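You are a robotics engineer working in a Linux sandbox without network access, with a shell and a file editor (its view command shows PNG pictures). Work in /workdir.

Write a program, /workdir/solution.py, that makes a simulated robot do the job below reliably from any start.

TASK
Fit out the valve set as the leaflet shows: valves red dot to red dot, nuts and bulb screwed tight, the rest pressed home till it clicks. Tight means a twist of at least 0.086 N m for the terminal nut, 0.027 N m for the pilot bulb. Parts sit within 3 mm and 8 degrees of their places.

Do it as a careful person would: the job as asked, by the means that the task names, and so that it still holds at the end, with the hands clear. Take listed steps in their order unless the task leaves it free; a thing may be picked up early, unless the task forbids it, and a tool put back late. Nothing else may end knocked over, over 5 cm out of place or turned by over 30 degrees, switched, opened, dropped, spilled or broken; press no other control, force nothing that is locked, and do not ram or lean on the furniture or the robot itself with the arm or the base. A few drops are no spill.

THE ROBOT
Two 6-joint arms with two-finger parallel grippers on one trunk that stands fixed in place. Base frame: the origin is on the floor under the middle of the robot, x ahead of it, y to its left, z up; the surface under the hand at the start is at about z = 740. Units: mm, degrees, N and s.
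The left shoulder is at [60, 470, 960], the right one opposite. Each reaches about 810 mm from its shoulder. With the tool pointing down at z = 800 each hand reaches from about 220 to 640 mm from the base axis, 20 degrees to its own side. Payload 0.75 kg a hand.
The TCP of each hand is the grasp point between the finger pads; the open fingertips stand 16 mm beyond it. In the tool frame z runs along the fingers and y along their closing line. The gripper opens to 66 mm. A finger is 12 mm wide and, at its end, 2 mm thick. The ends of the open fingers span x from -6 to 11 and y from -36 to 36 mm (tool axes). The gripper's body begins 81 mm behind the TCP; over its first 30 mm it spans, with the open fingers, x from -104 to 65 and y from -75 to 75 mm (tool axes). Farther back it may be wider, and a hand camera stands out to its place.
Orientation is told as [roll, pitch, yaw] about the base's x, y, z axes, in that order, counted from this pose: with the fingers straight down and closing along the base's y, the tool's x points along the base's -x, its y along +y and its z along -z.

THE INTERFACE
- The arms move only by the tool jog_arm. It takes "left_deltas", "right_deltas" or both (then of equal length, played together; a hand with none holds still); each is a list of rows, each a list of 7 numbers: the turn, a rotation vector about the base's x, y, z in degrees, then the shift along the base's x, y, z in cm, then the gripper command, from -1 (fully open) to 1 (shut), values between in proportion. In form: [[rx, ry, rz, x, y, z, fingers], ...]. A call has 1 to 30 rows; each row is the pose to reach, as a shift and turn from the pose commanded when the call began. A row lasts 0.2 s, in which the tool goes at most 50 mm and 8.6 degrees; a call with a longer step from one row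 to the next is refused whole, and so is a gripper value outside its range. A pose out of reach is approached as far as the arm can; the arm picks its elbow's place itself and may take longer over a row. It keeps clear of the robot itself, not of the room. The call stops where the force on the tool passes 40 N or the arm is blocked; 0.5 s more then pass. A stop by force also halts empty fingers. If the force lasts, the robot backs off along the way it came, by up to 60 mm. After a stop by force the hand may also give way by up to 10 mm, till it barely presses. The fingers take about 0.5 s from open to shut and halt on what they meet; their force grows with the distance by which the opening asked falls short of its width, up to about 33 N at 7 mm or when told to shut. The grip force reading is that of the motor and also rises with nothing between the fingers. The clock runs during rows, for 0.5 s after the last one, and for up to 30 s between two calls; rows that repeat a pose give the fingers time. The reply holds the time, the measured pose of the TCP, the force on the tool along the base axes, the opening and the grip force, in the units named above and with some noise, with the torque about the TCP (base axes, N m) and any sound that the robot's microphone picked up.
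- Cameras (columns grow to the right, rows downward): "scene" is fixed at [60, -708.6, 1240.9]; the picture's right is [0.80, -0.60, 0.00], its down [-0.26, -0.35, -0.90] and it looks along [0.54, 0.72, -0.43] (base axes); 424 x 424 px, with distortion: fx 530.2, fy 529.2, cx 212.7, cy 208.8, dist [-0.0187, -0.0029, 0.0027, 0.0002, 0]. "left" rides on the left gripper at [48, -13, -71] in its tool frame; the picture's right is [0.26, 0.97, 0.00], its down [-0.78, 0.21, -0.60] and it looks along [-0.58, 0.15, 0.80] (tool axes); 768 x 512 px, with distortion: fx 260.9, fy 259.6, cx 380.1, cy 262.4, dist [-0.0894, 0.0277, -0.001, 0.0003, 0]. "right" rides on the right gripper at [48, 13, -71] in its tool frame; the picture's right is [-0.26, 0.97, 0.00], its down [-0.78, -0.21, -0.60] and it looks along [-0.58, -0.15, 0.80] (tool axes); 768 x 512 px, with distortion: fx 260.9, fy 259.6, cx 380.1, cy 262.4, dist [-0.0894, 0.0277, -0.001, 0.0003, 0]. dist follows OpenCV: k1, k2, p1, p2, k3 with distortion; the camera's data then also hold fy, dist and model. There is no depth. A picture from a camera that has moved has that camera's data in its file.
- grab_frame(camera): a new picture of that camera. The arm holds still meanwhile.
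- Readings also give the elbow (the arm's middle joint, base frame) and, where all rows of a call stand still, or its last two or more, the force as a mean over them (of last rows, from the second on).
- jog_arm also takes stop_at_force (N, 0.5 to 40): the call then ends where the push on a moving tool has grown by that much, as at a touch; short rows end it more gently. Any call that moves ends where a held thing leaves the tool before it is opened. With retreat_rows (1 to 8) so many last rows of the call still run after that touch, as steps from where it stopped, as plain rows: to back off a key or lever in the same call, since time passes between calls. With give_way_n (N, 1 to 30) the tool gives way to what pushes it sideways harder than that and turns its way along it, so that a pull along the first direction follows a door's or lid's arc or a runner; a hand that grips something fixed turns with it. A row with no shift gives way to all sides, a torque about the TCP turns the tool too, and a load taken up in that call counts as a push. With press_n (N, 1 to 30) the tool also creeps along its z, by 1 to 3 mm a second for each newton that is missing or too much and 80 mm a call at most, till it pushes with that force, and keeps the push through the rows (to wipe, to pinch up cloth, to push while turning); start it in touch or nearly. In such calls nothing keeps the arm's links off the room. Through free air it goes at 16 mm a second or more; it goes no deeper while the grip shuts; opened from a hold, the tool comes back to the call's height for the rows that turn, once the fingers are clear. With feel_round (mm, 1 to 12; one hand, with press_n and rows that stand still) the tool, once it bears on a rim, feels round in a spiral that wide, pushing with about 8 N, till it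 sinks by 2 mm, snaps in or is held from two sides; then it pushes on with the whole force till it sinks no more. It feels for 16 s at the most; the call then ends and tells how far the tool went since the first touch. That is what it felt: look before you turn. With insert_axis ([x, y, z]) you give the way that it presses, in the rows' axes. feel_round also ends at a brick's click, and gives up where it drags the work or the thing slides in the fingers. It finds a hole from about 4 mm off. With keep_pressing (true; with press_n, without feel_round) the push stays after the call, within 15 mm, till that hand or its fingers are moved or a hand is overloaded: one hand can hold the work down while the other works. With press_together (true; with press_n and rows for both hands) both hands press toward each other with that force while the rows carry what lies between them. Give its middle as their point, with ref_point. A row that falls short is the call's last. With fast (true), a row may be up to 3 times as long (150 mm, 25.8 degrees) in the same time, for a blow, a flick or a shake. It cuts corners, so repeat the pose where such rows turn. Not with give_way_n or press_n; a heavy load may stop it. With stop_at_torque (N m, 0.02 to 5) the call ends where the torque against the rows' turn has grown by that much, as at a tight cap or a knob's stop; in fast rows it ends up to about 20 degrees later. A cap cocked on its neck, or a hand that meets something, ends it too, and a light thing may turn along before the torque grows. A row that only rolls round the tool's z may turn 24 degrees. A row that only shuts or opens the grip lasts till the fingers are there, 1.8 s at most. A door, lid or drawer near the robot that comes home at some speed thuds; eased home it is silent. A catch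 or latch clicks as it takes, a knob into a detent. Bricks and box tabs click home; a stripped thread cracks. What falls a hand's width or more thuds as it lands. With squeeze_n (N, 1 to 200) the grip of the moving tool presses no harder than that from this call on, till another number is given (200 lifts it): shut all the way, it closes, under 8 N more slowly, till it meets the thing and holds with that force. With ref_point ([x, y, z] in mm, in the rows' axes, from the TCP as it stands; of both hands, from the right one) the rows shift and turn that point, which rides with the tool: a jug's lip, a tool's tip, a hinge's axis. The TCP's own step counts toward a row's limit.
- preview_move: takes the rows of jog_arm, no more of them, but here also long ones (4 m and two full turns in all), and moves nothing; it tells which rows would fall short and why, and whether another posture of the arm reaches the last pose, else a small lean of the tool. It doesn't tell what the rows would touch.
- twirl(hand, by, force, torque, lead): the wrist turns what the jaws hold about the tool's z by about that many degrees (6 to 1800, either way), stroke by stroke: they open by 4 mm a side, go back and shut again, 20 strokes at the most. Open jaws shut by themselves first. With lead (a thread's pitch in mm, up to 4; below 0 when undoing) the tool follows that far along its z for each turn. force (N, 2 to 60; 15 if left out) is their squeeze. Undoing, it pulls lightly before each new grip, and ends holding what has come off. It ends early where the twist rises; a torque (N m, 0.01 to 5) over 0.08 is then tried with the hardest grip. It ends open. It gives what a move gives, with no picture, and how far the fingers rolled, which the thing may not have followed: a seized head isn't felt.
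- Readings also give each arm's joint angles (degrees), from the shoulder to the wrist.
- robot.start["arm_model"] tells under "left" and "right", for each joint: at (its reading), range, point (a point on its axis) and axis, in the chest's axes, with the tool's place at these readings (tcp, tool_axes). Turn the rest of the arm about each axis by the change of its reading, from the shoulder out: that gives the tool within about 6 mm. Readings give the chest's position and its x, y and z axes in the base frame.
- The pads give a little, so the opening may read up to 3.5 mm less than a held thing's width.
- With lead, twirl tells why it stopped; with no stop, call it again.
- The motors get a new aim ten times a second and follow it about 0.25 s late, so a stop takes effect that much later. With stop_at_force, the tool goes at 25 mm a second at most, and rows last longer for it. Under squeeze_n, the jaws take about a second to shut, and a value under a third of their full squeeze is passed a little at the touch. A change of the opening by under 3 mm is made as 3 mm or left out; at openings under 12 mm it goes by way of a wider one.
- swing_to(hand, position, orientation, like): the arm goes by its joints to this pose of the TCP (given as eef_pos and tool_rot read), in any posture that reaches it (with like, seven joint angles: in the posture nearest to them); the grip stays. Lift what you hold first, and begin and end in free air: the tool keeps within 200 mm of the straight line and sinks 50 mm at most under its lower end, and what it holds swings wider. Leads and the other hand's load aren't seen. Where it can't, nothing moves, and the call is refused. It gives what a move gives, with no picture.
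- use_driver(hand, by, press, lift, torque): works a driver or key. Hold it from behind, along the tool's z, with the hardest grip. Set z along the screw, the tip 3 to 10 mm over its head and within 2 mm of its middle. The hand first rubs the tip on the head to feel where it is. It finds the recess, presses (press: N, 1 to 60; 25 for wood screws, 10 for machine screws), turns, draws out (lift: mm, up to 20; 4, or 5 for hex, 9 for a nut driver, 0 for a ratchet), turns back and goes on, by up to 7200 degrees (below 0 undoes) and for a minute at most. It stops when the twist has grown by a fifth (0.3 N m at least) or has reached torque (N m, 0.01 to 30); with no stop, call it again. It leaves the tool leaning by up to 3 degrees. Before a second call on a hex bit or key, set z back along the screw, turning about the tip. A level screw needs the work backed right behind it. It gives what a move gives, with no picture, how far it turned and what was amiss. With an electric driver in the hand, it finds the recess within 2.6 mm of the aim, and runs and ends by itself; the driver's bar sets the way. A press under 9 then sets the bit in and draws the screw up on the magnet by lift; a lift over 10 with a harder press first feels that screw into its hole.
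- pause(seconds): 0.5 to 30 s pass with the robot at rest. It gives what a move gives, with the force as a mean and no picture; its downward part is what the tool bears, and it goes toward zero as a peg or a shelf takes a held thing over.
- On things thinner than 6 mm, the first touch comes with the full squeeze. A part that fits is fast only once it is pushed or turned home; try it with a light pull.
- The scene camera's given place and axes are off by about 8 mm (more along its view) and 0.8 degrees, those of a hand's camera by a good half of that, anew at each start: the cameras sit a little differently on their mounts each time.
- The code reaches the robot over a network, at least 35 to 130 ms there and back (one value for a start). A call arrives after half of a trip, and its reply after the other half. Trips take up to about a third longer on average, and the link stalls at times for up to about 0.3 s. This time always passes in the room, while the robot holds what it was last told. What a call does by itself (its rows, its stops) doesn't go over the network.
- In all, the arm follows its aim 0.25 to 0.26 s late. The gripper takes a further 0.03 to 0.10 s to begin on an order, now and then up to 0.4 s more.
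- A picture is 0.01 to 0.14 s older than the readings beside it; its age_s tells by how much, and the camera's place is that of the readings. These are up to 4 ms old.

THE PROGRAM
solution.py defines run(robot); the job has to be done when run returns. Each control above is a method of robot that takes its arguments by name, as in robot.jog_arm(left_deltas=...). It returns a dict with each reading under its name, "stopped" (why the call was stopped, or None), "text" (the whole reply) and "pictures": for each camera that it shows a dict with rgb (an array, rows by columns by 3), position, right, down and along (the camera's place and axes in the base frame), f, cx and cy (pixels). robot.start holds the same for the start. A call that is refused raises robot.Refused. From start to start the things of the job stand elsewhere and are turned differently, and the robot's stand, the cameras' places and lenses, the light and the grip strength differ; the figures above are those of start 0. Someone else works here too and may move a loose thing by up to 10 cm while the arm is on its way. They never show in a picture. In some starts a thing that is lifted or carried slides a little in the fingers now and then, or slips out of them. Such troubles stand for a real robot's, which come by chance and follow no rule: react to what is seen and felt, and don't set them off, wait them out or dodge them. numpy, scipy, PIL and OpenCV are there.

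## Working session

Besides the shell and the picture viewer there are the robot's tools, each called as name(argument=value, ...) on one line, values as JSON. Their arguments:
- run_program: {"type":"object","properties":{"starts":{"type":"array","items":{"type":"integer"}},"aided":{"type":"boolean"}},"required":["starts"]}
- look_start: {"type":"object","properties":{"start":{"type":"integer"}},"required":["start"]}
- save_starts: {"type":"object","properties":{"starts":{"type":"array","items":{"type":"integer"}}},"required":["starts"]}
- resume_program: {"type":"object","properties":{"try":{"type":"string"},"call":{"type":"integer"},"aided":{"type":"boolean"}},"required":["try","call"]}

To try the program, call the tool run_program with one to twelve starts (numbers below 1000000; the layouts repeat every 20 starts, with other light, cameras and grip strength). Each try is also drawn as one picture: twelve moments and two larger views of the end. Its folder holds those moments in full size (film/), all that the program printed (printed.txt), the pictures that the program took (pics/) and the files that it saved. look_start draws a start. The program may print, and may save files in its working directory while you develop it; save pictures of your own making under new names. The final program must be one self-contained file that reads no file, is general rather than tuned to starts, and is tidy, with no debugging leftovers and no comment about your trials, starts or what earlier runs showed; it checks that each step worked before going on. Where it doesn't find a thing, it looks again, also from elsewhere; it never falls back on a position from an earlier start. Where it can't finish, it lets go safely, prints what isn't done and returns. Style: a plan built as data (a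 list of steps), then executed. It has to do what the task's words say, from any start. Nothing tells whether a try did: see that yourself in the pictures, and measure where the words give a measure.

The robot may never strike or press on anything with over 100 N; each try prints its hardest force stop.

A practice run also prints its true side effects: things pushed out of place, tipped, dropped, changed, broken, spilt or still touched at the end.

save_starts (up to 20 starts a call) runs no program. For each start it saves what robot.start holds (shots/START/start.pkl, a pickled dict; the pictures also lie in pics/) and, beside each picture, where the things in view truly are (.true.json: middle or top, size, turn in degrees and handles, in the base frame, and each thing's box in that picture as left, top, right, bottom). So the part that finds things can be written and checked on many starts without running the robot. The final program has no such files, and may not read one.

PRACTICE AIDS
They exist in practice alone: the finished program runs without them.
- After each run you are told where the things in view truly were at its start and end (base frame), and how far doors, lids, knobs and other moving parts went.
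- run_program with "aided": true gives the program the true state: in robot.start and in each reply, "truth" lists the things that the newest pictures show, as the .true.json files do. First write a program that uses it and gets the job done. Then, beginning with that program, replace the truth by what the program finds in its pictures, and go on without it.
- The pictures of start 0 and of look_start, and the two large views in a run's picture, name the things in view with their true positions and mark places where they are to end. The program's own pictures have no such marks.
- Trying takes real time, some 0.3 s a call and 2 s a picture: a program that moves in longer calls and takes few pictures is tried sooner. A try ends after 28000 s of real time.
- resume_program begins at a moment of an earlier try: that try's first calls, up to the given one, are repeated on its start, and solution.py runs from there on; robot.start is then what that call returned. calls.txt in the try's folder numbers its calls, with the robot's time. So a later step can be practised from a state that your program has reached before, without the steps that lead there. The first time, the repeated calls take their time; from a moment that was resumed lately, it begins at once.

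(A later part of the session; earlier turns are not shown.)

run_program(starts=[800,801,802,803,804,805,806,807,808,809,810,811])

```text
start 800: the program ran to its end; ended at 1672 s after 1110 calls; force stops 0; side effects: none; picture: runs/041_start800/film.png
truly, at the start (base frame, mm): valve set case middle [566.0, -2.0, 777.0], turned -86.0 degrees; copper strap middle [504.0, -246.0, 760.0], turned -94.0 degrees; silvered valve middle [473.0, 234.0, 791.0], turned -85.0 degrees; silvered valve middle [600.0, 244.0, 791.0], turned -85.0 degrees; silvered valve middle [409.0, 228.0, 791.0], turned -85.0 degrees; blue valve middle [536.0, 239.0, 791.0], turned -85.0 degrees; red coil middle [574.0, 300.0, 787.0], turned -85.0 degrees; green coil middle [425.0, 288.0, 787.0], turned -85.0 degrees; yellow coil middle [500.0, 294.0, 787.0], turned -85.0 degrees; plug-in condenser middle [549.0, -308.0, 773.0], turned -94.0 degrees; resistor cartridge middle [553.0, -250.0, 754.0], turned -94.0 degrees; tuning wheel middle [618.0, -250.0, 758.0], turned -94.0 degrees; tuning wheel middle [613.0, -310.0, 758.0], turned -94.0 degrees; small knob middle [464.0, -239.0, 756.0], turned -94.0 degrees; small knob middle [460.0, -299.0, 756.0], turned -94.0 degrees; terminal nut middle [423.0, -237.0, 753.0], turned -94.0 degrees
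truly, at the end (base frame, mm): valve set case middle [560.0, -5.0, 777.0], turned -89.0 degrees; copper strap middle [503.0, -110.0, 808.0], turned -89.0 degrees; silvered valve middle [622.0, 32.0, 837.0], turned -88.0 degrees; silvered valve middle [620.0, 105.0, 837.0], turned -90.0 degrees; silvered valve middle [622.0, -40.0, 837.0], turned -89.0 degrees; blue valve middle [624.0, -112.0, 837.0], turned -89.0 degrees; red coil middle [559.0, 115.0, 832.0], turned -88.0 degrees; green coil middle [560.0, 69.0, 832.0], turned -88.0 degrees; yellow coil middle [562.0, 23.0, 832.0], turned -88.0 degrees; plug-in condenser middle [564.0, -83.0, 816.0], turned -89.0 degrees; resistor cartridge middle [563.0, -30.0, 802.0], turned -89.0 degrees; tuning wheel middle [499.0, 108.0, 804.0], turned -29.0 degrees; tuning wheel middle [501.0, 51.0, 804.0], turned -133.0 degrees; small knob middle [500.0, -3.0, 803.0], turned -44.0 degrees; small knob middle [501.0, -41.0, 803.0], turned -43.0 degrees; terminal nut middle [502.0, -86.0, 811.0], turned 1.0 degrees
All parts are fitted.
cpu 90 calls 1108

start 801: the program ran to its end; ended at 1575 s after 1115 calls; force stops 0; side effects: none; picture: runs/041_start801/film.png
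truly, at the start (base frame, mm): valve set case middle [573.0, -6.0, 777.0], turned -91.0 degrees; copper strap middle [512.0, -256.0, 760.0], turned -80.0 degrees; silvered valve middle [560.0, 259.0, 791.0], turned -84.0 degrees; silvered valve middle [687.0, 273.0, 791.0], turned -84.0 degrees; silvered valve middle [496.0, 252.0, 791.0], turned -84.0 degrees; blue valve middle [623.0, 266.0, 791.0], turned -84.0 degrees; red coil middle [660.0, 328.0, 787.0], turned -84.0 degrees; green coil middle [511.0, 312.0, 787.0], turned -84.0 degrees; yellow coil middle [585.0, 320.0, 787.0], turned -84.0 degrees; plug-in condenser middle [571.0, -305.0, 773.0], turned -80.0 degrees; resistor cartridge middle [560.0, -248.0, 754.0], turned -80.0 degrees; tuning wheel middle [623.0, -234.0, 758.0], turned -80.0 degrees; tuning wheel middle [633.0, -293.0, 758.0], turned -80.0 degrees; small knob middle [471.0, -259.0, 756.0], turned -80.0 degrees; small knob middle [481.0, -318.0, 756.0], turned -80.0 degrees; terminal nut middle [431.0, -266.0, 753.0], turned -80.0 degrees
truly, at the end (base frame, mm): valve set case middle [573.0, -6.0, 777.0], turned -91.0 degrees; copper strap middle [510.0, -108.0, 808.0], turned -91.0 degrees; silvered valve middle [635.0, 28.0, 837.0], turned -91.0 degrees; silvered valve middle [637.0, 100.0, 837.0], turned -92.0 degrees; silvered valve middle [633.0, -44.0, 837.0], turned -92.0 degrees; blue valve middle [632.0, -116.0, 837.0], turned -91.0 degrees; red coil middle [578.0, 114.0, 832.0], turned -89.0 degrees; green coil middle [577.0, 68.0, 832.0], turned -91.0 degrees; yellow coil middle [575.0, 22.0, 832.0], turned -91.0 degrees; plug-in condenser middle [573.0, -84.0, 816.0], turned -92.0 degrees; resistor cartridge middle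 [574.0, -31.0, 802.0], turned -91.0 degrees; tuning wheel middle [518.0, 110.0, 804.0], turned -32.0 degrees; tuning wheel middle [516.0, 52.0, 804.0], turned -121.0 degrees; small knob middle [513.0, -1.0, 803.0], turned -16.0 degrees; small knob middle [512.0, -39.0, 803.0], turned -92.0 degrees; terminal nut middle [511.0, -85.0, 811.0], turned 176.0 degrees
All parts are fitted.
cpu 86 calls 1113

start 802: the program ran to its end; ended at 1487 s after 995 calls; force stops 0; side effects: none; picture: runs/041_start802/film.png
truly, at the start (base frame, mm): valve set case middle [502.0, -97.0, 777.0], turned -95.0 degrees; copper strap middle [537.0, -328.0, 760.0], turned -86.0 degrees; silvered valve middle [467.0, 165.0, 791.0], turned -106.0 degrees; silvered valve middle [590.0, 129.0, 791.0], turned -106.0 degrees; silvered valve middle [406.0, 183.0, 791.0], turned -106.0 degrees; blue valve middle [529.0, 147.0, 791.0], turned -106.0 degrees; red coil middle [586.0, 190.0, 787.0], turned -106.0 degrees; green coil middle [442.0, 232.0, 787.0], turned -106.0 degrees; yellow coil middle [514.0, 211.0, 787.0], turned -106.0 degrees; plug-in condenser middle [591.0, -381.0, 773.0], turned -86.0 degrees; resistor cartridge middle [586.0, -324.0, 754.0], turned -86.0 degrees; tuning wheel middle [650.0, -315.0, 758.0], turned -86.0 degrees; tuning wheel middle [655.0, -375.0, 758.0], turned -86.0 degrees; small knob middle [497.0, -327.0, 756.0], turned -86.0 degrees; small knob middle [501.0, -386.0, 756.0], turned -86.0 degrees; terminal nut middle [456.0, -330.0, 753.0], turned -86.0 degrees
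truly, at the end (base frame, mm): valve set case middle [501.0, -97.0, 777.0], turned -96.0 degrees; copper strap middle [431.0, -194.0, 808.0], turned -96.0 degrees; silvered valve middle [566.0, -68.0, 837.0], turned -96.0 degrees; silvered valve middle [573.0, 5.0, 837.0], turned -97.0 degrees; silvered valve middle [559.0, -140.0, 837.0], turned -96.0 degrees; blue valve middle [551.0, -211.0, 837.0], turned -97.0 degrees; red coil middle [515.0, 22.0, 832.0], turned -97.0 degrees; green coil middle [510.0, -23.0, 832.0], turned -97.0 degrees; yellow coil middle [506.0, -69.0, 832.0], turned -96.0 degrees; plug-in condenser middle [495.0, -175.0, 816.0], turned -96.0 degrees; resistor cartridge middle [500.0, -122.0, 802.0], turned -96.0 degrees; tuning wheel middle [455.0, 24.0, 804.0], turned -51.0 degrees; tuning wheel middle [449.0, -34.0, 804.0], turned -36.0 degrees; small knob middle [442.0, -87.0, 803.0], turned -50.0 degrees; small knob middle [438.0, -124.0, 803.0], turned -66.0 degrees; terminal nut middle [433.0, -170.0, 811.0], turned 6.0 degrees
right nut: the right nut is not where it was
   at call 348
All parts are fitted.
cpu 88 calls 993

start 803: the program ran to its end; ended at 1418 s after 983 calls; force stops 0; side effects: none; picture: runs/041_start803/film.png
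truly, at the start (base frame, mm): valve set case middle [507.0, -1.0, 777.0], turned -95.0 degrees; copper strap middle [508.0, -238.0, 760.0], turned -88.0 degrees; silvered valve middle [471.0, 231.0, 791.0], turned -97.0 degrees; silvered valve middle [598.0, 216.0, 791.0], turned -97.0 degrees; silvered valve middle [407.0, 239.0, 791.0], turned -97.0 degrees; blue valve middle [535.0, 224.0, 791.0], turned -97.0 degrees; red coil middle [584.0, 276.0, 787.0], turned -97.0 degrees; green coil middle [435.0, 294.0, 787.0], turned -97.0 degrees; yellow coil middle [510.0, 285.0, 787.0], turned -97.0 degrees; plug-in condenser middle [560.0, -294.0, 773.0], turned -88.0 degrees; resistor cartridge middle [557.0, -236.0, 754.0], turned -88.0 degrees; tuning wheel middle [621.0, -230.0, 758.0], turned -88.0 degrees; tuning wheel middle [624.0, -290.0, 758.0], turned -88.0 degrees; small knob middle [468.0, -236.0, 756.0], turned -88.0 degrees; small knob middle [470.0, -296.0, 756.0], turned -88.0 degrees; terminal nut middle [427.0, -237.0, 753.0], turned -88.0 degrees
truly, at the end (base frame, mm): valve set case middle [507.0, -1.0, 777.0], turned -95.0 degrees; copper strap middle [438.0, -99.0, 808.0], turned -95.0 degrees; silvered valve middle [571.0, 29.0, 837.0], turned -94.0 degrees; silvered valve middle [578.0, 100.0, 837.0], turned -95.0 degrees; silvered valve middle [565.0, -43.0, 837.0], turned -95.0 degrees; blue valve middle [559.0, -115.0, 837.0], turned -95.0 degrees; red coil middle [519.0, 118.0, 832.0], turned -95.0 degrees; green coil middle [515.0, 72.0, 832.0], turned -95.0 degrees; yellow coil middle [511.0, 26.0, 832.0], turned -94.0 degrees; plug-in condenser middle [502.0, -79.0, 816.0], turned -95.0 degrees; resistor cartridge middle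 [506.0, -29.0, 802.0], turned -95.0 degrees; tuning wheel middle [459.0, 118.0, 804.0], turned -20.0 degrees; tuning wheel middle [454.0, 60.0, 804.0], turned -35.0 degrees; small knob middle [447.0, 8.0, 803.0], turned -95.0 degrees; small knob middle [444.0, -30.0, 803.0], turned -21.0 degrees; terminal nut middle [440.0, -76.0, 811.0], turned -9.0 degrees
right nut: the right knob is not where it was
   at call 333
All parts are fitted.
cpu 84 calls 982

start 804: the program ran to its end; ended at 1374 s after 905 calls; force stops 0; side effects: none; picture: runs/041_start804/film.png
truly, at the start (base frame, mm): valve set case middle [483.0, -5.0, 777.0], turned -97.0 degrees; copper strap middle [559.0, -269.0, 760.0], turned -78.0 degrees; silvered valve middle [527.0, 233.0, 791.0], turned -74.0 degrees; silvered valve middle [650.0, 269.0, 791.0], turned -74.0 degrees; silvered valve middle [466.0, 215.0, 791.0], turned -74.0 degrees; blue valve middle [589.0, 251.0, 791.0], turned -74.0 degrees; red coil middle [614.0, 318.0, 787.0], turned -74.0 degrees; green coil middle [470.0, 277.0, 787.0], turned -74.0 degrees; yellow coil middle [542.0, 298.0, 787.0], turned -74.0 degrees; plug-in condenser middle [620.0, -315.0, 773.0], turned -78.0 degrees; resistor cartridge middle [608.0, -259.0, 754.0], turned -78.0 degrees; tuning wheel middle [670.0, -241.0, 758.0], turned -78.0 degrees; tuning wheel middle [682.0, -300.0, 758.0], turned -78.0 degrees; small knob middle [519.0, -273.0, 756.0], turned -78.0 degrees; small knob middle [532.0, -332.0, 756.0], turned -78.0 degrees; terminal nut middle [479.0, -281.0, 753.0], turned -78.0 degrees
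truly, at the end (base frame, mm): valve set case middle [481.0, -5.0, 777.0], turned -97.0 degrees; copper strap middle [409.0, -100.0, 808.0], turned -97.0 degrees; silvered valve middle [547.0, 23.0, 837.0], turned -98.0 degrees; silvered valve middle [556.0, 94.0, 837.0], turned -98.0 degrees; silvered valve middle [538.0, -49.0, 837.0], turned -97.0 degrees; blue valve middle [529.0, -121.0, 837.0], turned -98.0 degrees; red coil middle [498.0, 113.0, 832.0], turned -98.0 degrees; green coil middle [492.0, 68.0, 832.0], turned -98.0 degrees; yellow coil middle [487.0, 22.0, 832.0], turned -96.0 degrees; plug-in condenser middle [473.0, -83.0, 816.0], turned -97.0 degrees; resistor cartridge middle [480.0, -31.0, 802.0], turned -97.0 degrees; tuning wheel middle [438.0, 116.0, 804.0], turned -23.0 degrees; tuning wheel middle [431.0, 58.0, 804.0], turned -38.0 degrees; small knob middle [422.0, 6.0, 803.0], turned -50.0 degrees; small knob middle [417.0, -32.0, 803.0], turned -37.0 degrees; terminal nut middle [411.0, -77.0, 811.0], turned 4.0 degrees
All parts are fitted.
cpu 74 calls 904

start 805: the program ran to its end; ended at 1446 s after 970 calls; force stops 0; side effects: none; picture: runs/041_start805/film.png
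truly, at the start (base frame, mm): valve set case middle [501.0, 2.0, 777.0], turned -90.0 degrees; copper strap middle [574.0, -264.0, 760.0], turned -92.0 degrees; silvered valve middle [464.0, 279.0, 791.0], turned -111.0 degrees; silvered valve middle [584.0, 234.0, 791.0], turned -111.0 degrees; silvered valve middle [404.0, 302.0, 791.0], turned -111.0 degrees; blue valve middle [524.0, 257.0, 791.0], turned -111.0 degrees; red coil middle [585.0, 296.0, 787.0], turned -111.0 degrees; green coil middle [445.0, 349.0, 787.0], turned -111.0 degrees; yellow coil middle [515.0, 322.0, 787.0], turned -111.0 degrees; plug-in condenser middle [622.0, -324.0, 773.0], turned -92.0 degrees; resistor cartridge middle [623.0, -266.0, 754.0], turned -92.0 degrees; tuning wheel middle [688.0, -264.0, 758.0], turned -92.0 degrees; tuning wheel middle [686.0, -324.0, 758.0], turned -92.0 degrees; small knob middle [534.0, -259.0, 756.0], turned -92.0 degrees; small knob middle [532.0, -319.0, 756.0], turned -92.0 degrees; terminal nut middle [493.0, -258.0, 753.0], turned -92.0 degrees
truly, at the end (base frame, mm): valve set case middle [498.0, 1.0, 777.0], turned -90.0 degrees; copper strap middle [438.0, -102.0, 808.0], turned -91.0 degrees; silvered valve middle [560.0, 37.0, 837.0], turned -91.0 degrees; silvered valve middle [561.0, 109.0, 837.0], turned -91.0 degrees; silvered valve middle [560.0, -35.0, 837.0], turned -90.0 degrees; blue valve middle [560.0, -107.0, 837.0], turned -91.0 degrees; red coil middle [501.0, 121.0, 832.0], turned -90.0 degrees; green coil middle [501.0, 75.0, 832.0], turned -90.0 degrees; yellow coil middle [501.0, 29.0, 832.0], turned -89.0 degrees; plug-in condenser middle [500.0, -77.0, 816.0], turned -91.0 degrees; resistor cartridge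 middle [500.0, -24.0, 802.0], turned -90.0 degrees; tuning wheel middle [441.0, 116.0, 804.0], turned -16.0 degrees; tuning wheel middle [441.0, 58.0, 804.0], turned -45.0 degrees; small knob middle [439.0, 5.0, 803.0], turned -76.0 degrees; small knob middle [438.0, -33.0, 803.0], turned -60.0 degrees; terminal nut middle [438.0, -79.0, 811.0], turned -3.0 degrees
All parts are fitted.
cpu 79 calls 969

start 806: the program ran to its end; ended at 1470 s after 1024 calls; force stops 0; side effects: none; picture: runs/041_start806/film.png
truly, at the start (base frame, mm): valve set case middle [547.0, 3.0, 777.0], turned -86.0 degrees; copper strap middle [488.0, -229.0, 760.0], turned -93.0 degrees; silvered valve middle [542.0, 244.0, 791.0], turned -80.0 degrees; silvered valve middle [668.0, 266.0, 791.0], turned -80.0 degrees; silvered valve middle [479.0, 232.0, 791.0], turned -80.0 degrees; blue valve middle [605.0, 255.0, 791.0], turned -80.0 degrees; red coil middle [637.0, 319.0, 787.0], turned -80.0 degrees; green coil middle [489.0, 293.0, 787.0], turned -80.0 degrees; yellow coil middle [563.0, 306.0, 787.0], turned -80.0 degrees; plug-in condenser middle [535.0, -290.0, 773.0], turned -93.0 degrees; resistor cartridge middle [537.0, -232.0, 754.0], turned -93.0 degrees; tuning wheel middle [602.0, -232.0, 758.0], turned -93.0 degrees; tuning wheel middle [599.0, -292.0, 758.0], turned -93.0 degrees; small knob middle [448.0, -223.0, 756.0], turned -93.0 degrees; small knob middle [445.0, -283.0, 756.0], turned -93.0 degrees; terminal nut middle [407.0, -221.0, 753.0], turned -93.0 degrees
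truly, at the end (base frame, mm): valve set case middle [547.0, 3.0, 777.0], turned -86.0 degrees; copper strap middle [494.0, -104.0, 808.0], turned -87.0 degrees; silvered valve middle [605.0, 42.0, 837.0], turned -85.0 degrees; silvered valve middle [602.0, 115.0, 837.0], turned -87.0 degrees; silvered valve middle [610.0, -30.0, 837.0], turned -86.0 degrees; blue valve middle [615.0, -102.0, 837.0], turned -87.0 degrees; red coil middle [541.0, 123.0, 832.0], turned -86.0 degrees; green coil middle [544.0, 77.0, 832.0], turned -86.0 degrees; yellow coil middle [547.0, 31.0, 832.0], turned -87.0 degrees; plug-in condenser middle [554.0, -75.0, 816.0], turned -86.0 degrees; resistor cartridge middle [550.0, -22.0, 802.0], turned -86.0 degrees; tuning wheel middle [482.0, 114.0, 804.0], turned -27.0 degrees; tuning wheel middle [485.0, 56.0, 804.0], turned -132.0 degrees; small knob middle [487.0, 3.0, 803.0], turned -131.0 degrees; small knob middle [489.0, -35.0, 803.0], turned -117.0 degrees; terminal nut middle [492.0, -81.0, 811.0], turned -37.0 degrees
All parts are fitted.
cpu 81 calls 1024

start 807: the program ran to its end; ended at 1675 s after 1210 calls; force stops 0; side effects: none; picture: runs/041_start807/film.png
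truly, at the start (base frame, mm): valve set case middle [562.0, 6.0, 777.0], turned -89.0 degrees; copper strap middle [523.0, -273.0, 760.0], turned -75.0 degrees; silvered valve middle [541.0, 249.0, 791.0], turned -66.0 degrees; silvered valve middle [658.0, 301.0, 791.0], turned -66.0 degrees; silvered valve middle [483.0, 222.0, 791.0], turned -66.0 degrees; blue valve middle [599.0, 275.0, 791.0], turned -66.0 degrees; red coil middle [615.0, 345.0, 787.0], turned -66.0 degrees; green coil middle [478.0, 284.0, 787.0], turned -66.0 degrees; yellow coil middle [546.0, 315.0, 787.0], turned -66.0 degrees; plug-in condenser middle [586.0, -315.0, 773.0], turned -75.0 degrees; resistor cartridge middle [571.0, -260.0, 754.0], turned -75.0 degrees; tuning wheel middle [632.0, -239.0, 758.0], turned -75.0 degrees; tuning wheel middle [648.0, -297.0, 758.0], turned -75.0 degrees; small knob middle [483.0, -279.0, 756.0], turned -75.0 degrees; small knob middle [499.0, -337.0, 756.0], turned -75.0 degrees; terminal nut middle [444.0, -290.0, 753.0], turned -75.0 degrees
truly, at the end (base frame, mm): valve set case middle [560.0, 5.0, 777.0], turned -90.0 degrees; copper strap middle [501.0, -98.0, 808.0], turned -90.0 degrees; silvered valve middle [621.0, 41.0, 837.0], turned -89.0 degrees; silvered valve middle [621.0, 113.0, 837.0], turned -90.0 degrees; silvered valve middle [622.0, -31.0, 837.0], turned -91.0 degrees; blue valve middle [622.0, -104.0, 837.0], turned -89.0 degrees; red coil middle [561.0, 125.0, 832.0], turned -90.0 degrees; green coil middle [561.0, 79.0, 832.0], turned -88.0 degrees; yellow coil middle [562.0, 33.0, 832.0], turned -88.0 degrees; plug-in condenser middle [562.0, -73.0, 816.0], turned -91.0 degrees; resistor cartridge middle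 [562.0, -20.0, 802.0], turned -90.0 degrees; tuning wheel middle [501.0, 119.0, 804.0], turned 0.0 degrees; tuning wheel middle [501.0, 61.0, 804.0], turned 1.0 degrees; small knob middle [500.0, 8.0, 803.0], turned -15.0 degrees; small knob middle [500.0, -30.0, 803.0], turned -15.0 degrees; terminal nut middle [500.0, -76.0, 811.0], turned 178.0 degrees
right wheel: the right wheel is not where it was
   at call 807
All parts are fitted.
cpu 92 calls 1210

start 808: the program ran to its end; ended at 1471 s after 1017 calls; force stops 0; side effects: none; picture: runs/041_start808/film.png
truly, at the start (base frame, mm): valve set case middle [543.0, 4.0, 777.0], turned -94.0 degrees; copper strap middle [494.0, -222.0, 760.0], turned -92.0 degrees; silvered valve middle [536.0, 265.0, 791.0], turned -91.0 degrees; silvered valve middle [664.0, 264.0, 791.0], turned -91.0 degrees; silvered valve middle [472.0, 266.0, 791.0], turned -91.0 degrees; blue valve middle [600.0, 265.0, 791.0], turned -91.0 degrees; red coil middle [643.0, 322.0, 787.0], turned -91.0 degrees; green coil middle [493.0, 324.0, 787.0], turned -91.0 degrees; yellow coil middle [568.0, 323.0, 787.0], turned -91.0 degrees; plug-in condenser middle [541.0, -282.0, 773.0], turned -92.0 degrees; resistor cartridge middle [543.0, -224.0, 754.0], turned -92.0 degrees; tuning wheel middle [608.0, -223.0, 758.0], turned -92.0 degrees; tuning wheel middle [605.0, -283.0, 758.0], turned -92.0 degrees; small knob middle [454.0, -217.0, 756.0], turned -92.0 degrees; small knob middle [451.0, -277.0, 756.0], turned -92.0 degrees; terminal nut middle [413.0, -215.0, 753.0], turned -92.0 degrees
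truly, at the end (base frame, mm): valve set case middle [542.0, 4.0, 777.0], turned -94.0 degrees; copper strap middle [476.0, -95.0, 808.0], turned -94.0 degrees; silvered valve middle [606.0, 36.0, 837.0], turned -93.0 degrees; silvered valve middle [611.0, 108.0, 837.0], turned -95.0 degrees; silvered valve middle [602.0, -37.0, 837.0], turned -95.0 degrees; blue valve middle [597.0, -108.0, 837.0], turned -93.0 degrees; red coil middle [552.0, 123.0, 832.0], turned -93.0 degrees; green coil middle [549.0, 77.0, 832.0], turned -93.0 degrees; yellow coil middle [546.0, 31.0, 832.0], turned -92.0 degrees; plug-in condenser middle [539.0, -74.0, 816.0], turned -93.0 degrees; resistor cartridge middle [542.0, -22.0, 802.0], turned -94.0 degrees; tuning wheel middle [492.0, 122.0, 804.0], turned -34.0 degrees; tuning wheel middle [488.0, 64.0, 804.0], turned -124.0 degrees; small knob middle [482.0, 11.0, 803.0], turned -109.0 degrees; small knob middle [480.0, -26.0, 803.0], turned -49.0 degrees; terminal nut middle [477.0, -72.0, 811.0], turned -14.0 degrees
All parts are fitted.
cpu 83 calls 1016

start 809: the program ran to its end; ended at 1438 s after 1017 calls; force stops 0; side effects: none; picture: runs/041_start809/film.png
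truly, at the start (base frame, mm): valve set case middle [498.0, -2.0, 777.0], turned -87.0 degrees; copper strap middle [526.0, -263.0, 760.0], turned -114.0 degrees; silvered valve middle [492.0, 274.0, 791.0], turned -99.0 degrees; silvered valve middle [618.0, 253.0, 791.0], turned -99.0 degrees; silvered valve middle [428.0, 284.0, 791.0], turned -99.0 degrees; blue valve middle [555.0, 263.0, 791.0], turned -99.0 degrees; red coil middle [606.0, 314.0, 787.0], turned -99.0 degrees; green coil middle [458.0, 338.0, 787.0], turned -99.0 degrees; yellow coil middle [532.0, 326.0, 787.0], turned -99.0 degrees; plug-in condenser middle [548.0, -337.0, 773.0], turned -114.0 degrees; resistor cartridge middle [571.0, -284.0, 754.0], turned -114.0 degrees; tuning wheel middle [632.0, -306.0, 758.0], turned -114.0 degrees; tuning wheel middle [607.0, -361.0, 758.0], turned -114.0 degrees; small knob middle [491.0, -243.0, 756.0], turned -114.0 degrees; small knob middle [467.0, -298.0, 756.0], turned -114.0 degrees; terminal nut middle [454.0, -226.0, 753.0], turned -114.0 degrees
truly, at the end (base frame, mm): valve set case middle [495.0, -4.0, 777.0], turned -87.0 degrees; copper strap middle [441.0, -110.0, 808.0], turned -88.0 degrees; silvered valve middle [555.0, 36.0, 837.0], turned -88.0 degrees; silvered valve middle [552.0, 107.0, 837.0], turned -88.0 degrees; silvered valve middle [559.0, -37.0, 837.0], turned -88.0 degrees; blue valve middle [562.0, -109.0, 837.0], turned -87.0 degrees; red coil middle [492.0, 116.0, 832.0], turned -87.0 degrees; green coil middle [494.0, 70.0, 832.0], turned -87.0 degrees; yellow coil middle [496.0, 24.0, 832.0], turned -87.0 degrees; plug-in condenser middle [501.0, -82.0, 816.0], turned -88.0 degrees; resistor cartridge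 middle [498.0, -29.0, 802.0], turned -87.0 degrees; tuning wheel middle [432.0, 108.0, 804.0], turned -103.0 degrees; tuning wheel middle [435.0, 50.0, 804.0], turned -57.0 degrees; small knob middle [435.0, -3.0, 803.0], turned -101.0 degrees; small knob middle [437.0, -41.0, 803.0], turned -88.0 degrees; terminal nut middle [439.0, -87.0, 811.0], turned -30.0 degrees
right nut: the right nut is not where it was
   at call 356
All parts are fitted.
cpu 84 calls 1016

start 810: the program ran to its end; ended at 1495 s after 1014 calls; force stops 0; side effects: none; picture: runs/041_start810/film.png
truly, at the start (base frame, mm): valve set case middle [533.0, -1.0, 777.0], turned -79.0 degrees; copper strap middle [479.0, -254.0, 760.0], turned -110.0 degrees; silvered valve middle [458.0, 261.0, 791.0], turned -90.0 degrees; silvered valve middle [586.0, 260.0, 791.0], turned -90.0 degrees; silvered valve middle [394.0, 261.0, 791.0], turned -90.0 degrees; blue valve middle [522.0, 261.0, 791.0], turned -90.0 degrees; red coil middle [565.0, 318.0, 787.0], turned -90.0 degrees; green coil middle [415.0, 319.0, 787.0], turned -90.0 degrees; yellow coil middle [490.0, 319.0, 787.0], turned -90.0 degrees; plug-in condenser middle [507.0, -326.0, 773.0], turned -110.0 degrees; resistor cartridge middle [526.0, -271.0, 754.0], turned -110.0 degrees; tuning wheel middle [588.0, -289.0, 758.0], turned -110.0 degrees; tuning wheel middle [568.0, -345.0, 758.0], turned -110.0 degrees; small knob middle [443.0, -237.0, 756.0], turned -110.0 degrees; small knob middle [423.0, -294.0, 756.0], turned -110.0 degrees; terminal nut middle [404.0, -223.0, 753.0], turned -110.0 degrees
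truly, at the end (base frame, mm): valve set case middle [532.0, -2.0, 777.0], turned -79.0 degrees; copper strap middle [494.0, -115.0, 808.0], turned -79.0 degrees; silvered valve middle [586.0, 46.0, 837.0], turned -77.0 degrees; silvered valve middle [571.0, 117.0, 837.0], turned -79.0 degrees; silvered valve middle [599.0, -26.0, 837.0], turned -80.0 degrees; blue valve middle [614.0, -96.0, 837.0], turned -78.0 degrees; red coil middle [511.0, 116.0, 832.0], turned -78.0 degrees; green coil middle [520.0, 71.0, 832.0], turned -78.0 degrees; yellow coil middle [529.0, 26.0, 832.0], turned -79.0 degrees; plug-in condenser middle [549.0, -78.0, 816.0], turned -79.0 degrees; resistor cartridge middle [539.0, -26.0, 802.0], turned -79.0 degrees; tuning wheel middle [453.0, 100.0, 804.0], turned -4.0 degrees; tuning wheel middle [464.0, 43.0, 804.0], turned -34.0 degrees; small knob middle [472.0, -9.0, 803.0], turned -64.0 degrees; small knob middle [480.0, -47.0, 803.0], turned -79.0 degrees; terminal nut middle [489.0, -92.0, 811.0], turned -22.0 degrees
All parts are fitted.
cpu 84 calls 1013

start 811: the program ran to its end; ended at 1533 s after 1095 calls; force stops 0; side effects: none; picture: runs/041_start811/film.png
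truly, at the start (base frame, mm): valve set case middle [559.0, -8.0, 777.0], turned -84.0 degrees; copper strap middle [433.0, -254.0, 760.0], turned -83.0 degrees; silvered valve middle [464.0, 242.0, 791.0], turned -72.0 degrees; silvered valve middle [586.0, 282.0, 791.0], turned -72.0 degrees; silvered valve middle [404.0, 222.0, 791.0], turned -72.0 degrees; blue valve middle [525.0, 262.0, 791.0], turned -72.0 degrees; red coil middle [548.0, 330.0, 787.0], turned -72.0 degrees; green coil middle [405.0, 284.0, 787.0], turned -72.0 degrees; yellow coil middle [477.0, 307.0, 787.0], turned -72.0 degrees; plug-in condenser middle [490.0, -305.0, 773.0], turned -83.0 degrees; resistor cartridge middle [482.0, -247.0, 754.0], turned -83.0 degrees; tuning wheel middle [545.0, -235.0, 758.0], turned -83.0 degrees; tuning wheel middle [553.0, -295.0, 758.0], turned -83.0 degrees; small knob middle [393.0, -255.0, 756.0], turned -83.0 degrees; small knob middle [400.0, -315.0, 756.0], turned -83.0 degrees; terminal nut middle [352.0, -260.0, 753.0], turned -83.0 degrees
truly, at the end (base frame, mm): valve set case middle [554.0, -12.0, 777.0], turned -85.0 degrees; copper strap middle [504.0, -119.0, 808.0], turned -85.0 degrees; silvered valve middle [613.0, 30.0, 837.0], turned -86.0 degrees; silvered valve middle [607.0, 101.0, 837.0], turned -85.0 degrees; silvered valve middle [619.0, -42.0, 837.0], turned -86.0 degrees; blue valve middle [625.0, -114.0, 837.0], turned -85.0 degrees; red coil middle [546.0, 108.0, 832.0], turned -87.0 degrees; green coil middle [550.0, 62.0, 832.0], turned -84.0 degrees; yellow coil middle [554.0, 17.0, 832.0], turned -85.0 degrees; plug-in condenser middle [563.0, -89.0, 816.0], turned -86.0 degrees; resistor cartridge middle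 [559.0, -37.0, 802.0], turned -85.0 degrees; tuning wheel middle [487.0, 98.0, 804.0], turned -145.0 degrees; tuning wheel middle [492.0, 40.0, 804.0], turned -130.0 degrees; small knob middle [494.0, -13.0, 803.0], turned -10.0 degrees; small knob middle [497.0, -50.0, 803.0], turned -10.0 degrees; terminal nut middle [501.0, -96.0, 811.0], turned -6.0 degrees
resistor: the resistor does not click home
   at call 54
All parts are fitted.
cpu 84 calls 1094
```

```bash
cd /workdir; cat dev/truthfit.py; head -3 dev/t028.txt; ls runs/041_start800; cat dev/feet.py; grep -h "tight" runs/041_*/log.txt | head -40
```

```text
import numpy as np,sys
# order: case(x,y,yaw); v2 v1 v3 blue red green yellow cond res whL whR knL knR nutL
SEAT=np.array([(-36,62.0),(-108,62.0),(36,62.0),(108,62.0),(-120,2),(-74,2),(-28,2),(78,2),(26,2),(-115,-58),(-57,-58),(-4,-60),(34,-60),(80,-60)])
NAMES='v2 v1 v3 blue red green yel cond res whL whR knL knR nut'.split()
allo=[]
for line in open(sys.argv[1]):
    t=line.split(); 
    if not t: continue
    v=np.array(t[1:],float); c=v[:3]; P=v[3:].reshape(-1,2); n=len(P); S=SEAT[:n]
    best=None
    for yaw in c[2]+np.arange(-.5,.51,.05):
        a=np.radians(yaw); R=np.array([[np.cos(a),-np.sin(a)],[np.sin(a),np.cos(a)]])
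        use=[k for k in (4,5,6,7,9,10,11,12,13) if k<n]; d=P-S@R.T
        o=np.clip(np.r_[d[use],[c[:2]]].mean(0),c[:2]-.5,c[:2]+.5); e=(d-o)@R; w=np.array([.4 if k in(4,5,6) else 1 for k in use]); cost=(w*(e[use]**2).sum(1)).sum()
        if best is None or cost<best[0]: best=(cost,e)
    e=best[1]; allo.append(np.r_[e,np.full((14-n,2),np.nan)])
    print(t[0],' '.join('%s(%.1f %.1f)'%(NAMES[k],*e[k]) for k in range(9)),'rest max %.1f'%np.linalg.norm(e[9:],axis=1).max())
A=np.array(allo)
for k in range(14): print(NAMES[k],'mean',np.nanmean(A[:,k],0).round(1),'sd',np.nanstd(A[:,k],0).round(1),'max %.1f'%np.nanmax(np.linalg.norm(A[:,k],axis=1)))
600 562 -4 -88 622 34 620 106 625 -38 628 -110 560 116 562 70 563 24 567 -82 565 -29 500 108 502 50 502 -3 504 -41 505 -87
601 573 -6 -91 635 28 637 100 633 -44 632 -116 578 114 577 68 575 22 573 -84 574 -32 518 110 516 52 513 -1 512 -39 511 -85
602 501 -96 -96 567 -67 574 5 558 -139 551 -210 516 23 511 -22 506 -68 494 -174 500 -121 455 25 449 -33 442 -85 437 -123 433 -169
calls.txt
film
film.png
log.txt
ov
pics
printed.txt
snaps.pkl
solution.py
step_blue valve.pkl
step_condenser.pkl
step_copper strap.pkl
step_first valve.pkl
step_green coil.pkl
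step_left knob.pkl
step_left nut.pkl
step_left wheel.pkl
step_pilot bulb.pkl
step_red coil.pkl
step_resistor.pkl
step_right knob.pkl
step_right nut.pkl
step_right wheel.pkl
step_second valve.pkl
step_third valve.pkl
step_yellow coil.pkl
import re,sys,glob,numpy as np,collections
out=collections.defaultdict(list)
for pat in sys.argv[1:]:
  for f in sorted(glob.glob('/workdir/runs/%s/log.txt'%pat)):
    name=None; last=None
    for l in open(f):
        m=re.search(r'===== (.*)',l)
        if m or 'via table' in l:
            if last is not None and name: out[name].append(last)
            last=None
            if m: name=m[1].strip()
        m=re.search(r'FOOT -1.50 \[(.*?)\]',l)
        if m: last=float(m[1].split()[2])
        elif 'FOOT' in l:
            m=re.search(r'FOOT \S+ \[(.*?)\]',l); last=float(m[1].split()[2])
    if last is not None and name: out[name].append(last)
for k,v in out.items(): print(k,np.sort(v).round(1))
  [132] tight 8 [0.18 0.16 0.14]
  [433] tight 53 [0.15 0.22 0.24]
  [654] tight 41 [0.   0.17 0.21 0.24]
  [130] tight 8 [0.   0.16 0.18 0.17]
  [433] tight 53 [0.12 0.26 0.14]
  [650] tight 40 [0.   0.25 0.2  0.19]
  [118] tight 8 [0.08 0.13 0.1 ]
  [341] tight 32 [0.   0.13 0.2  0.17]
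  [540] tight 32 [0.07 0.12 0.21]
  [119] tight 8 [0.08 0.15 0.13]
  [328] tight 32 [0.   0.21 0.2  0.2 ]
  [533] tight 32 [0.2  0.22 0.14]
  [118] tight 8 [0.   0.17 0.15 0.17]
  [324] tight 32 [0.   0.18 0.19 0.2 ]
  [506] tight 32 [0.   0.17 0.17 0.18]
  [128] tight 10 [0.   0.09 0.1  0.16]
  [347] tight 31 [0.   0.25 0.18 0.23]
  [533] tight 32 [0.   0.18 0.18 0.18]
  [135] tight 8 [0.17 0.14 0.1 ]
  [382] tight 41 [0.   0.18 0.19 0.25]
  [568] tight 32 [0.   0.24 0.23 0.21]
  [132] tight 8 [0.2  0.24 0.19]
  [469] tight 55 [0.   0.25 0.22 0.2 ]
  [690] tight 41 [0.   0.18 0.19 0.2 ]
  [125] tight 10 [0.   0.14 0.16 0.12]
  [367] tight 40 [0.   0.12 0.19 0.21]
  [548] tight 32 [0.   0.24 0.22 0.2 ]
  [130] tight 8 [0.13 0.1  0.11]
  [349] tight 32 [0.   0.22 0.19 0.15]
  [580] tight 40 [0.   0.24 0.2  0.19]
  [133] tight 8 [0.14 0.14 0.1 ]
  [341] tight 32 [0.   0.13 0.15 0.23]
  [567] tight 41 [0.2  0.23 0.21]
  [162] tight 8 [0.13 0.22 0.2 ]
  [414] tight 40 [0.   0.18 0.23 0.23]
  [641] tight 41 [0.   0.25 0.2  0.21]
```

View /workdir/runs/041_start811/film.png

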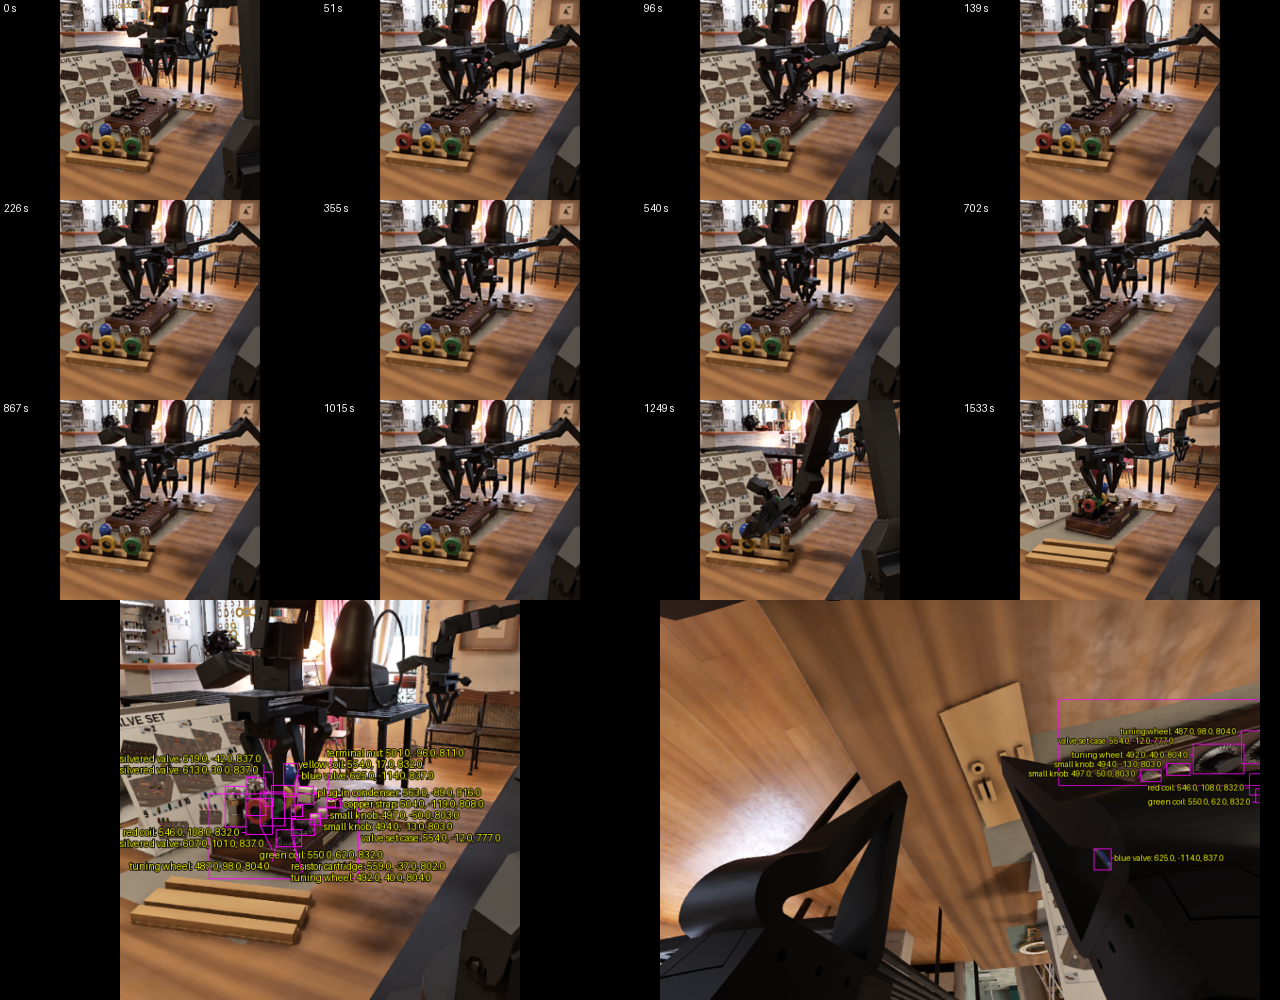

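```bash
cd /workdir; cat > dev/t041.txt <<'E'
800 560 -5 -89 622 32 620 105 622 -40 624 -112 559 115 560 69 562 23 564 -83 563 -30 499 108 501 51 500 -3 501 -41 502 -86
801 573 -6 -91 635 28 637 100 633 -44 632 -116 578 114 577 68 575 22 573 -84 574 -31 518 110 516 52 513 -1 512 -39 511 -85
802 501 -97 -96 566 -68 573 5 559 -140 551 -211 515 22 510 -23 506 -69 495 -175 500 -122 455 24 449 -34 442 -87 438 -124 433 -170
803 507 -1 -95 571 29 578 100 565 -43 559 -115 519 118 515 72 511 26 502 -79 506 -29 459 118 454 60 447 8 444 -30 440 -76
804 481 -5 -97 547 23 556 94 538 -49 529 -121 498 113 492 68 487 22 473 -83 480 -31 438 116 431 58 422 6 417 -32 411 -77
805 498 1 -90 560 37 561 109 560 -35 560 -107 501 121 501 75 501 29 500 -77 500 -24 441 116 441 58 439 5 438 -33 438 -79
806 547 3 -86 605 42 602 115 610 -30 615 -102 541 123 544 77 547 31 554 -75 550 -22 482 114 485 56 487 3 489 -35 492 -81
807 560 5 -90 621 41 621 113 622 -31 622 -104 561 125 561 79 562 33 562 -73 562 -20 501 119 501 61 500 8 500 -30 500 -76
808 542 4 -94 606 36 611 108 602 -37 597 -108 552 123 549 77 546 31 539 -74 542 -22 492 122 488 64 482 11 480 -26 477 -72
809 495 -4 -87 555 36 552 107 559 -37 562 -109 492 116 494 70 496 24 501 -82 498 -29 432 108 435 50 435 -3 437 -41 439 -87
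810 532 -2 -79 586 46 571 117 599 -26 614 -96 511 116 520 71 529 26 549 -78 539 -26 453 100 464 43 472 -9 480 -47 489 -92
811 554 -12 -85 613 30 607 101 619 -42 625 -114 546 108 550 62 554 17 563 -89 559 -37 487 98 492 40 494 -13 497 -50 501 -96
E
python dev/truthfit.py dev/t041.txt; grep -c "met nothing\|unmoved\|missed" runs/041_*/log.txt; grep -h "TROUBLE" runs/041_*/log.txt; cat dev/odd.sh; grep -n "Heard\|heard" runs/041_start811/*.txt | head -30
```

```text
800 v2(0.5 0.8) v1(-0.5 0.7) v3(0.5 -1.0) blue(0.5 -0.8) red(-0.1 -0.1) green(-0.0 -0.2) yel(-0.0 0.6) cond(0.0 -0.1) res(-1.0 0.3) rest max 0.6
801 v2(0.4 -0.7) v1(0.3 -0.4) v3(0.4 -1.0) blue(0.4 -0.3) red(-0.3 0.3) green(-0.2 0.3) yel(-0.2 -0.6) cond(-0.2 -0.1) res(-1.2 -0.3) rest max 0.4
802 v2(0.8 -0.2) v1(-0.5 -0.7) v3(1.1 0.2) blue(0.6 -0.6) red(0.5 -0.1) green(-0.3 -0.5) yel(-0.1 0.2) cond(0.5 0.1) res(-0.8 -0.4) rest max 0.5
803 v2(0.2 -0.6) v1(0.8 0.3) v3(0.4 -0.3) blue(0.7 -0.1) red(-0.0 -0.1) green(0.2 -0.1) yel(0.3 -0.1) cond(-0.3 -0.0) res(1.6 -0.3) rest max 0.4
804 v2(-0.7 -0.1) v1(-0.2 -0.2) v3(-0.1 0.1) blue(0.5 0.3) red(0.3 -0.1) green(-0.3 -0.4) yel(-0.0 0.5) cond(-0.1 -0.0) res(-0.6 0.3) rest max 0.5
805 v2(-0.5 -0.7) v1(-0.5 -0.1) v3(-0.5 -0.3) blue(-0.5 0.1) red(-0.2 -0.1) green(-0.2 0.1) yel(-0.2 0.4) cond(-0.2 -0.1) res(-1.2 -0.4) rest max 0.5
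806 v2(0.7 -1.5) v1(-0.4 0.2) v3(0.8 -1.1) blue(1.0 -0.7) red(-0.3 -0.2) green(-0.2 -0.1) yel(-0.1 -0.1) cond(0.2 0.2) res(-1.0 -0.4) rest max 0.4
807 v2(0.1 -0.5) v1(0.1 0.0) v3(0.1 0.0) blue(1.1 -0.5) red(-0.3 0.1) green(-0.3 -0.2) yel(-0.3 0.5) cond(-0.3 -0.3) res(-1.3 0.1) rest max 0.5
808 v2(-0.6 -0.4) v1(-0.8 -0.1) v3(0.5 0.5) blue(-0.3 0.2) red(0.1 -0.0) green(0.2 0.0) yel(0.3 0.1) cond(-0.4 0.1) res(-0.5 -0.4) rest max 0.7
809 v2(-1.3 -0.5) v1(-0.4 -0.2) v3(-0.2 0.1) blue(-0.2 -0.2) red(-0.2 0.2) green(-0.1 0.1) yel(-0.1 -0.0) cond(0.0 0.1) res(-1.0 -0.5) rest max 0.3
810 v2(-0.6 0.1) v1(-1.2 -1.0) v3(0.6 -1.0) blue(0.1 0.2) red(0.3 -0.0) green(0.2 0.1) yel(0.0 0.3) cond(-0.0 -0.1) res(-1.0 0.1) rest max 0.7
811 v2(-0.6 0.1) v1(0.2 0.0) v3(-0.3 0.0) blue(-0.1 -0.0) red(0.1 -0.2) green(0.3 -0.0) yel(-0.5 0.2) cond(-0.2 0.3) res(-0.3 0.6) rest max 0.6
v2 mean [-0.1 -0.4] sd [0.6 0.5] max 1.6
v1 mean [-0.3 -0.1] sd [0.5 0.4] max 1.5
v3 mean [ 0.3 -0.3] sd [0.5 0.5] max 1.4
blue mean [ 0.3 -0.2] sd [0.5 0.4] max 1.2
red mean [ 0. -0.] sd [0.2 0.1] max 0.5
green mean [-0.1 -0.1] sd [0.2 0.2] max 0.6
yel mean [-0.1  0.2] sd [0.2 0.3] max 0.6
cond mean [-0.1 -0. ] sd [0.2 0.1] max 0.5
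res mean [-0.7 -0.1] sd [0.7 0.4] max 1.6
whL mean [0.1 0.1] sd [0.2 0.2] max 0.5
whR mean [0.1 0. ] sd [0.3 0.3] max 0.6
knL mean [ 0.1 -0. ] sd [0.3 0.3] max 0.7
knR mean [ 0. -0.] sd [0.3 0.1] max 0.6
nut mean [-0.  -0.1] sd [0.3 0.2] max 0.6
runs/041_start800/log.txt:2
runs/041_start801/log.txt:2
runs/041_start802/log.txt:4
runs/041_start803/log.txt:2
runs/041_start804/log.txt:0
runs/041_start805/log.txt:5
runs/041_start806/log.txt:4
runs/041_start807/log.txt:5
runs/041_start808/log.txt:0
runs/041_start809/log.txt:4
runs/041_start810/log.txt:2
runs/041_start811/log.txt:7
  [348] TROUBLE the right nut is not where it was
  [333] TROUBLE the right knob is not where it was
  [807] TROUBLE the right wheel is not where it was
  [356] TROUBLE the right nut is not where it was
  [54] TROUBLE the resistor does not click home
#!/bin/bash
# the unusual lines of some runs
for r in "$@"; do echo "== $r: misses $(grep -c '\] missed' $r/log.txt) refused $(grep -c REFUSED $r/log.txt) creep $(grep -c creep $r/log.txt)"
grep -E "=====|TROUBLE|FOUND|held [12]|thud|crack|stopped in|not seen|\] push (34|42)|tight" $r/log.txt | sed -E 's/^[0-9]+ (jog_a|swing).*(heard: [a-z, ]+).*/<\2>/; s/^([0-9]+) (jog_a|swing).*(stopped[^(]*\([a-z ]*\): [^(;]{0,60}).*/\1 <\3>/; s/ +/ /g' | awk '/=====/{h=$3" "$4; next} {print "  " h ":" $0}' | grep -v "tight" | cut -c1-170; done
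runs/041_start811/log.txt:172:77 jog_a r3 t97.3 [553.9, -33.3, 812.2] F [5.3, 6.2, 17.8] T [-0.1, -0.02, -0.08] w 40.7 32.7   ['heard: snap']
runs/041_start811/log.txt:1234:667 jog_a r3 t1044.5 [492.9, -11.0, 815.5] F [-0.7, -1.8, 15.8] T [-0.01, -0.26, -0.05] w 19.1 33.1   ['heard: snap']
runs/041_start811/log.txt:1317:700 jog_a r3 t1080.3 [497.8, -46.2, 815.4] F [-1.5, -1.6, 9.9] T [0.06, -0.18, -0.06] w 19.1 33.1   ['heard: snap']
runs/041_start811/log.txt:1395:734 jog_a r3 t1120.2 [482.6, 94.6, 820.3] F [3.4, 5.6, 21.9] T [0.17, -0.31, -0.13] w 27.1 33.5   ['heard: snap']
runs/041_start811/log.txt:1485:771 jog_a r3 t1163.3 [489.6, 40.3, 820.8] F [2.0, 3.3, 17.8] T [0.02, 0.13, 0.04] w 27.3 32.8   ['heard: snap']
runs/041_start811/log.txt:1563:805 jog_a r3 t1200.0 [562.6, -85.6, 831.5] F [-0.5, -2.6, 23.0] T [0.16, -0.34, 0.02] w 14.9 33.3   ['heard: snap']
runs/041_start811/log.txt:1636:837 jog_a l3 t1235.9 [553.0, 70.5, 864.1] F [0.8, -0.7, 18.0] T [-0.03, -0.17, 0.01] w 14.3 33.5   ['heard: snap']
runs/041_start811/log.txt:1708:867 jog_a l3 t1270.8 [555.4, 25.4, 862.4] F [-0.8, 0.9, 15.2] T [-0.03, -0.27, -0.02] w 14.1 33.2   ['heard: snap']
runs/041_start811/log.txt:1787:901 jog_a l3 t1308.2 [547.6, 114.7, 864.8] F [-3.7, 3.5, 22.9] T [-0.12, -0.35, -0.1] w 14.1 33.2   ['heard: snap']
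runs/041_start811/log.txt:1922:956 jog_a r3 t1371.4 [616.0, -45.4, 869.3] F [0.5, 0.3, 20.8] T [0.19, -0.16, -0.06] w 38.4 32.6   ['heard: snap']
runs/041_start811/log.txt:2032:1004 jog_a l3 t1432.0 [616.9, 37.8, 863.7] F [6.7, -5.3, 21.6] T [0.13, -0.09, 0.19] w 38.4 33.0   ['heard: snap']
runs/041_start811/log.txt:2161:1058 jog_a r3 t1494.3 [624.4, -114.9, 871.6] F [1.9, 0.7, 19.2] T [0.11, -0.17, -0.12] w 38.6 33.4   ['heard: snap']
runs/041_start811/log.txt:2235:1086 jog_a l3 t1523.2 [608.6, 106.9, 863.8] F [-2.5, 1.7, 21.2] T [-0.15, -0.39, 0.16] w 38.4 33.0   ['heard: snap']
```

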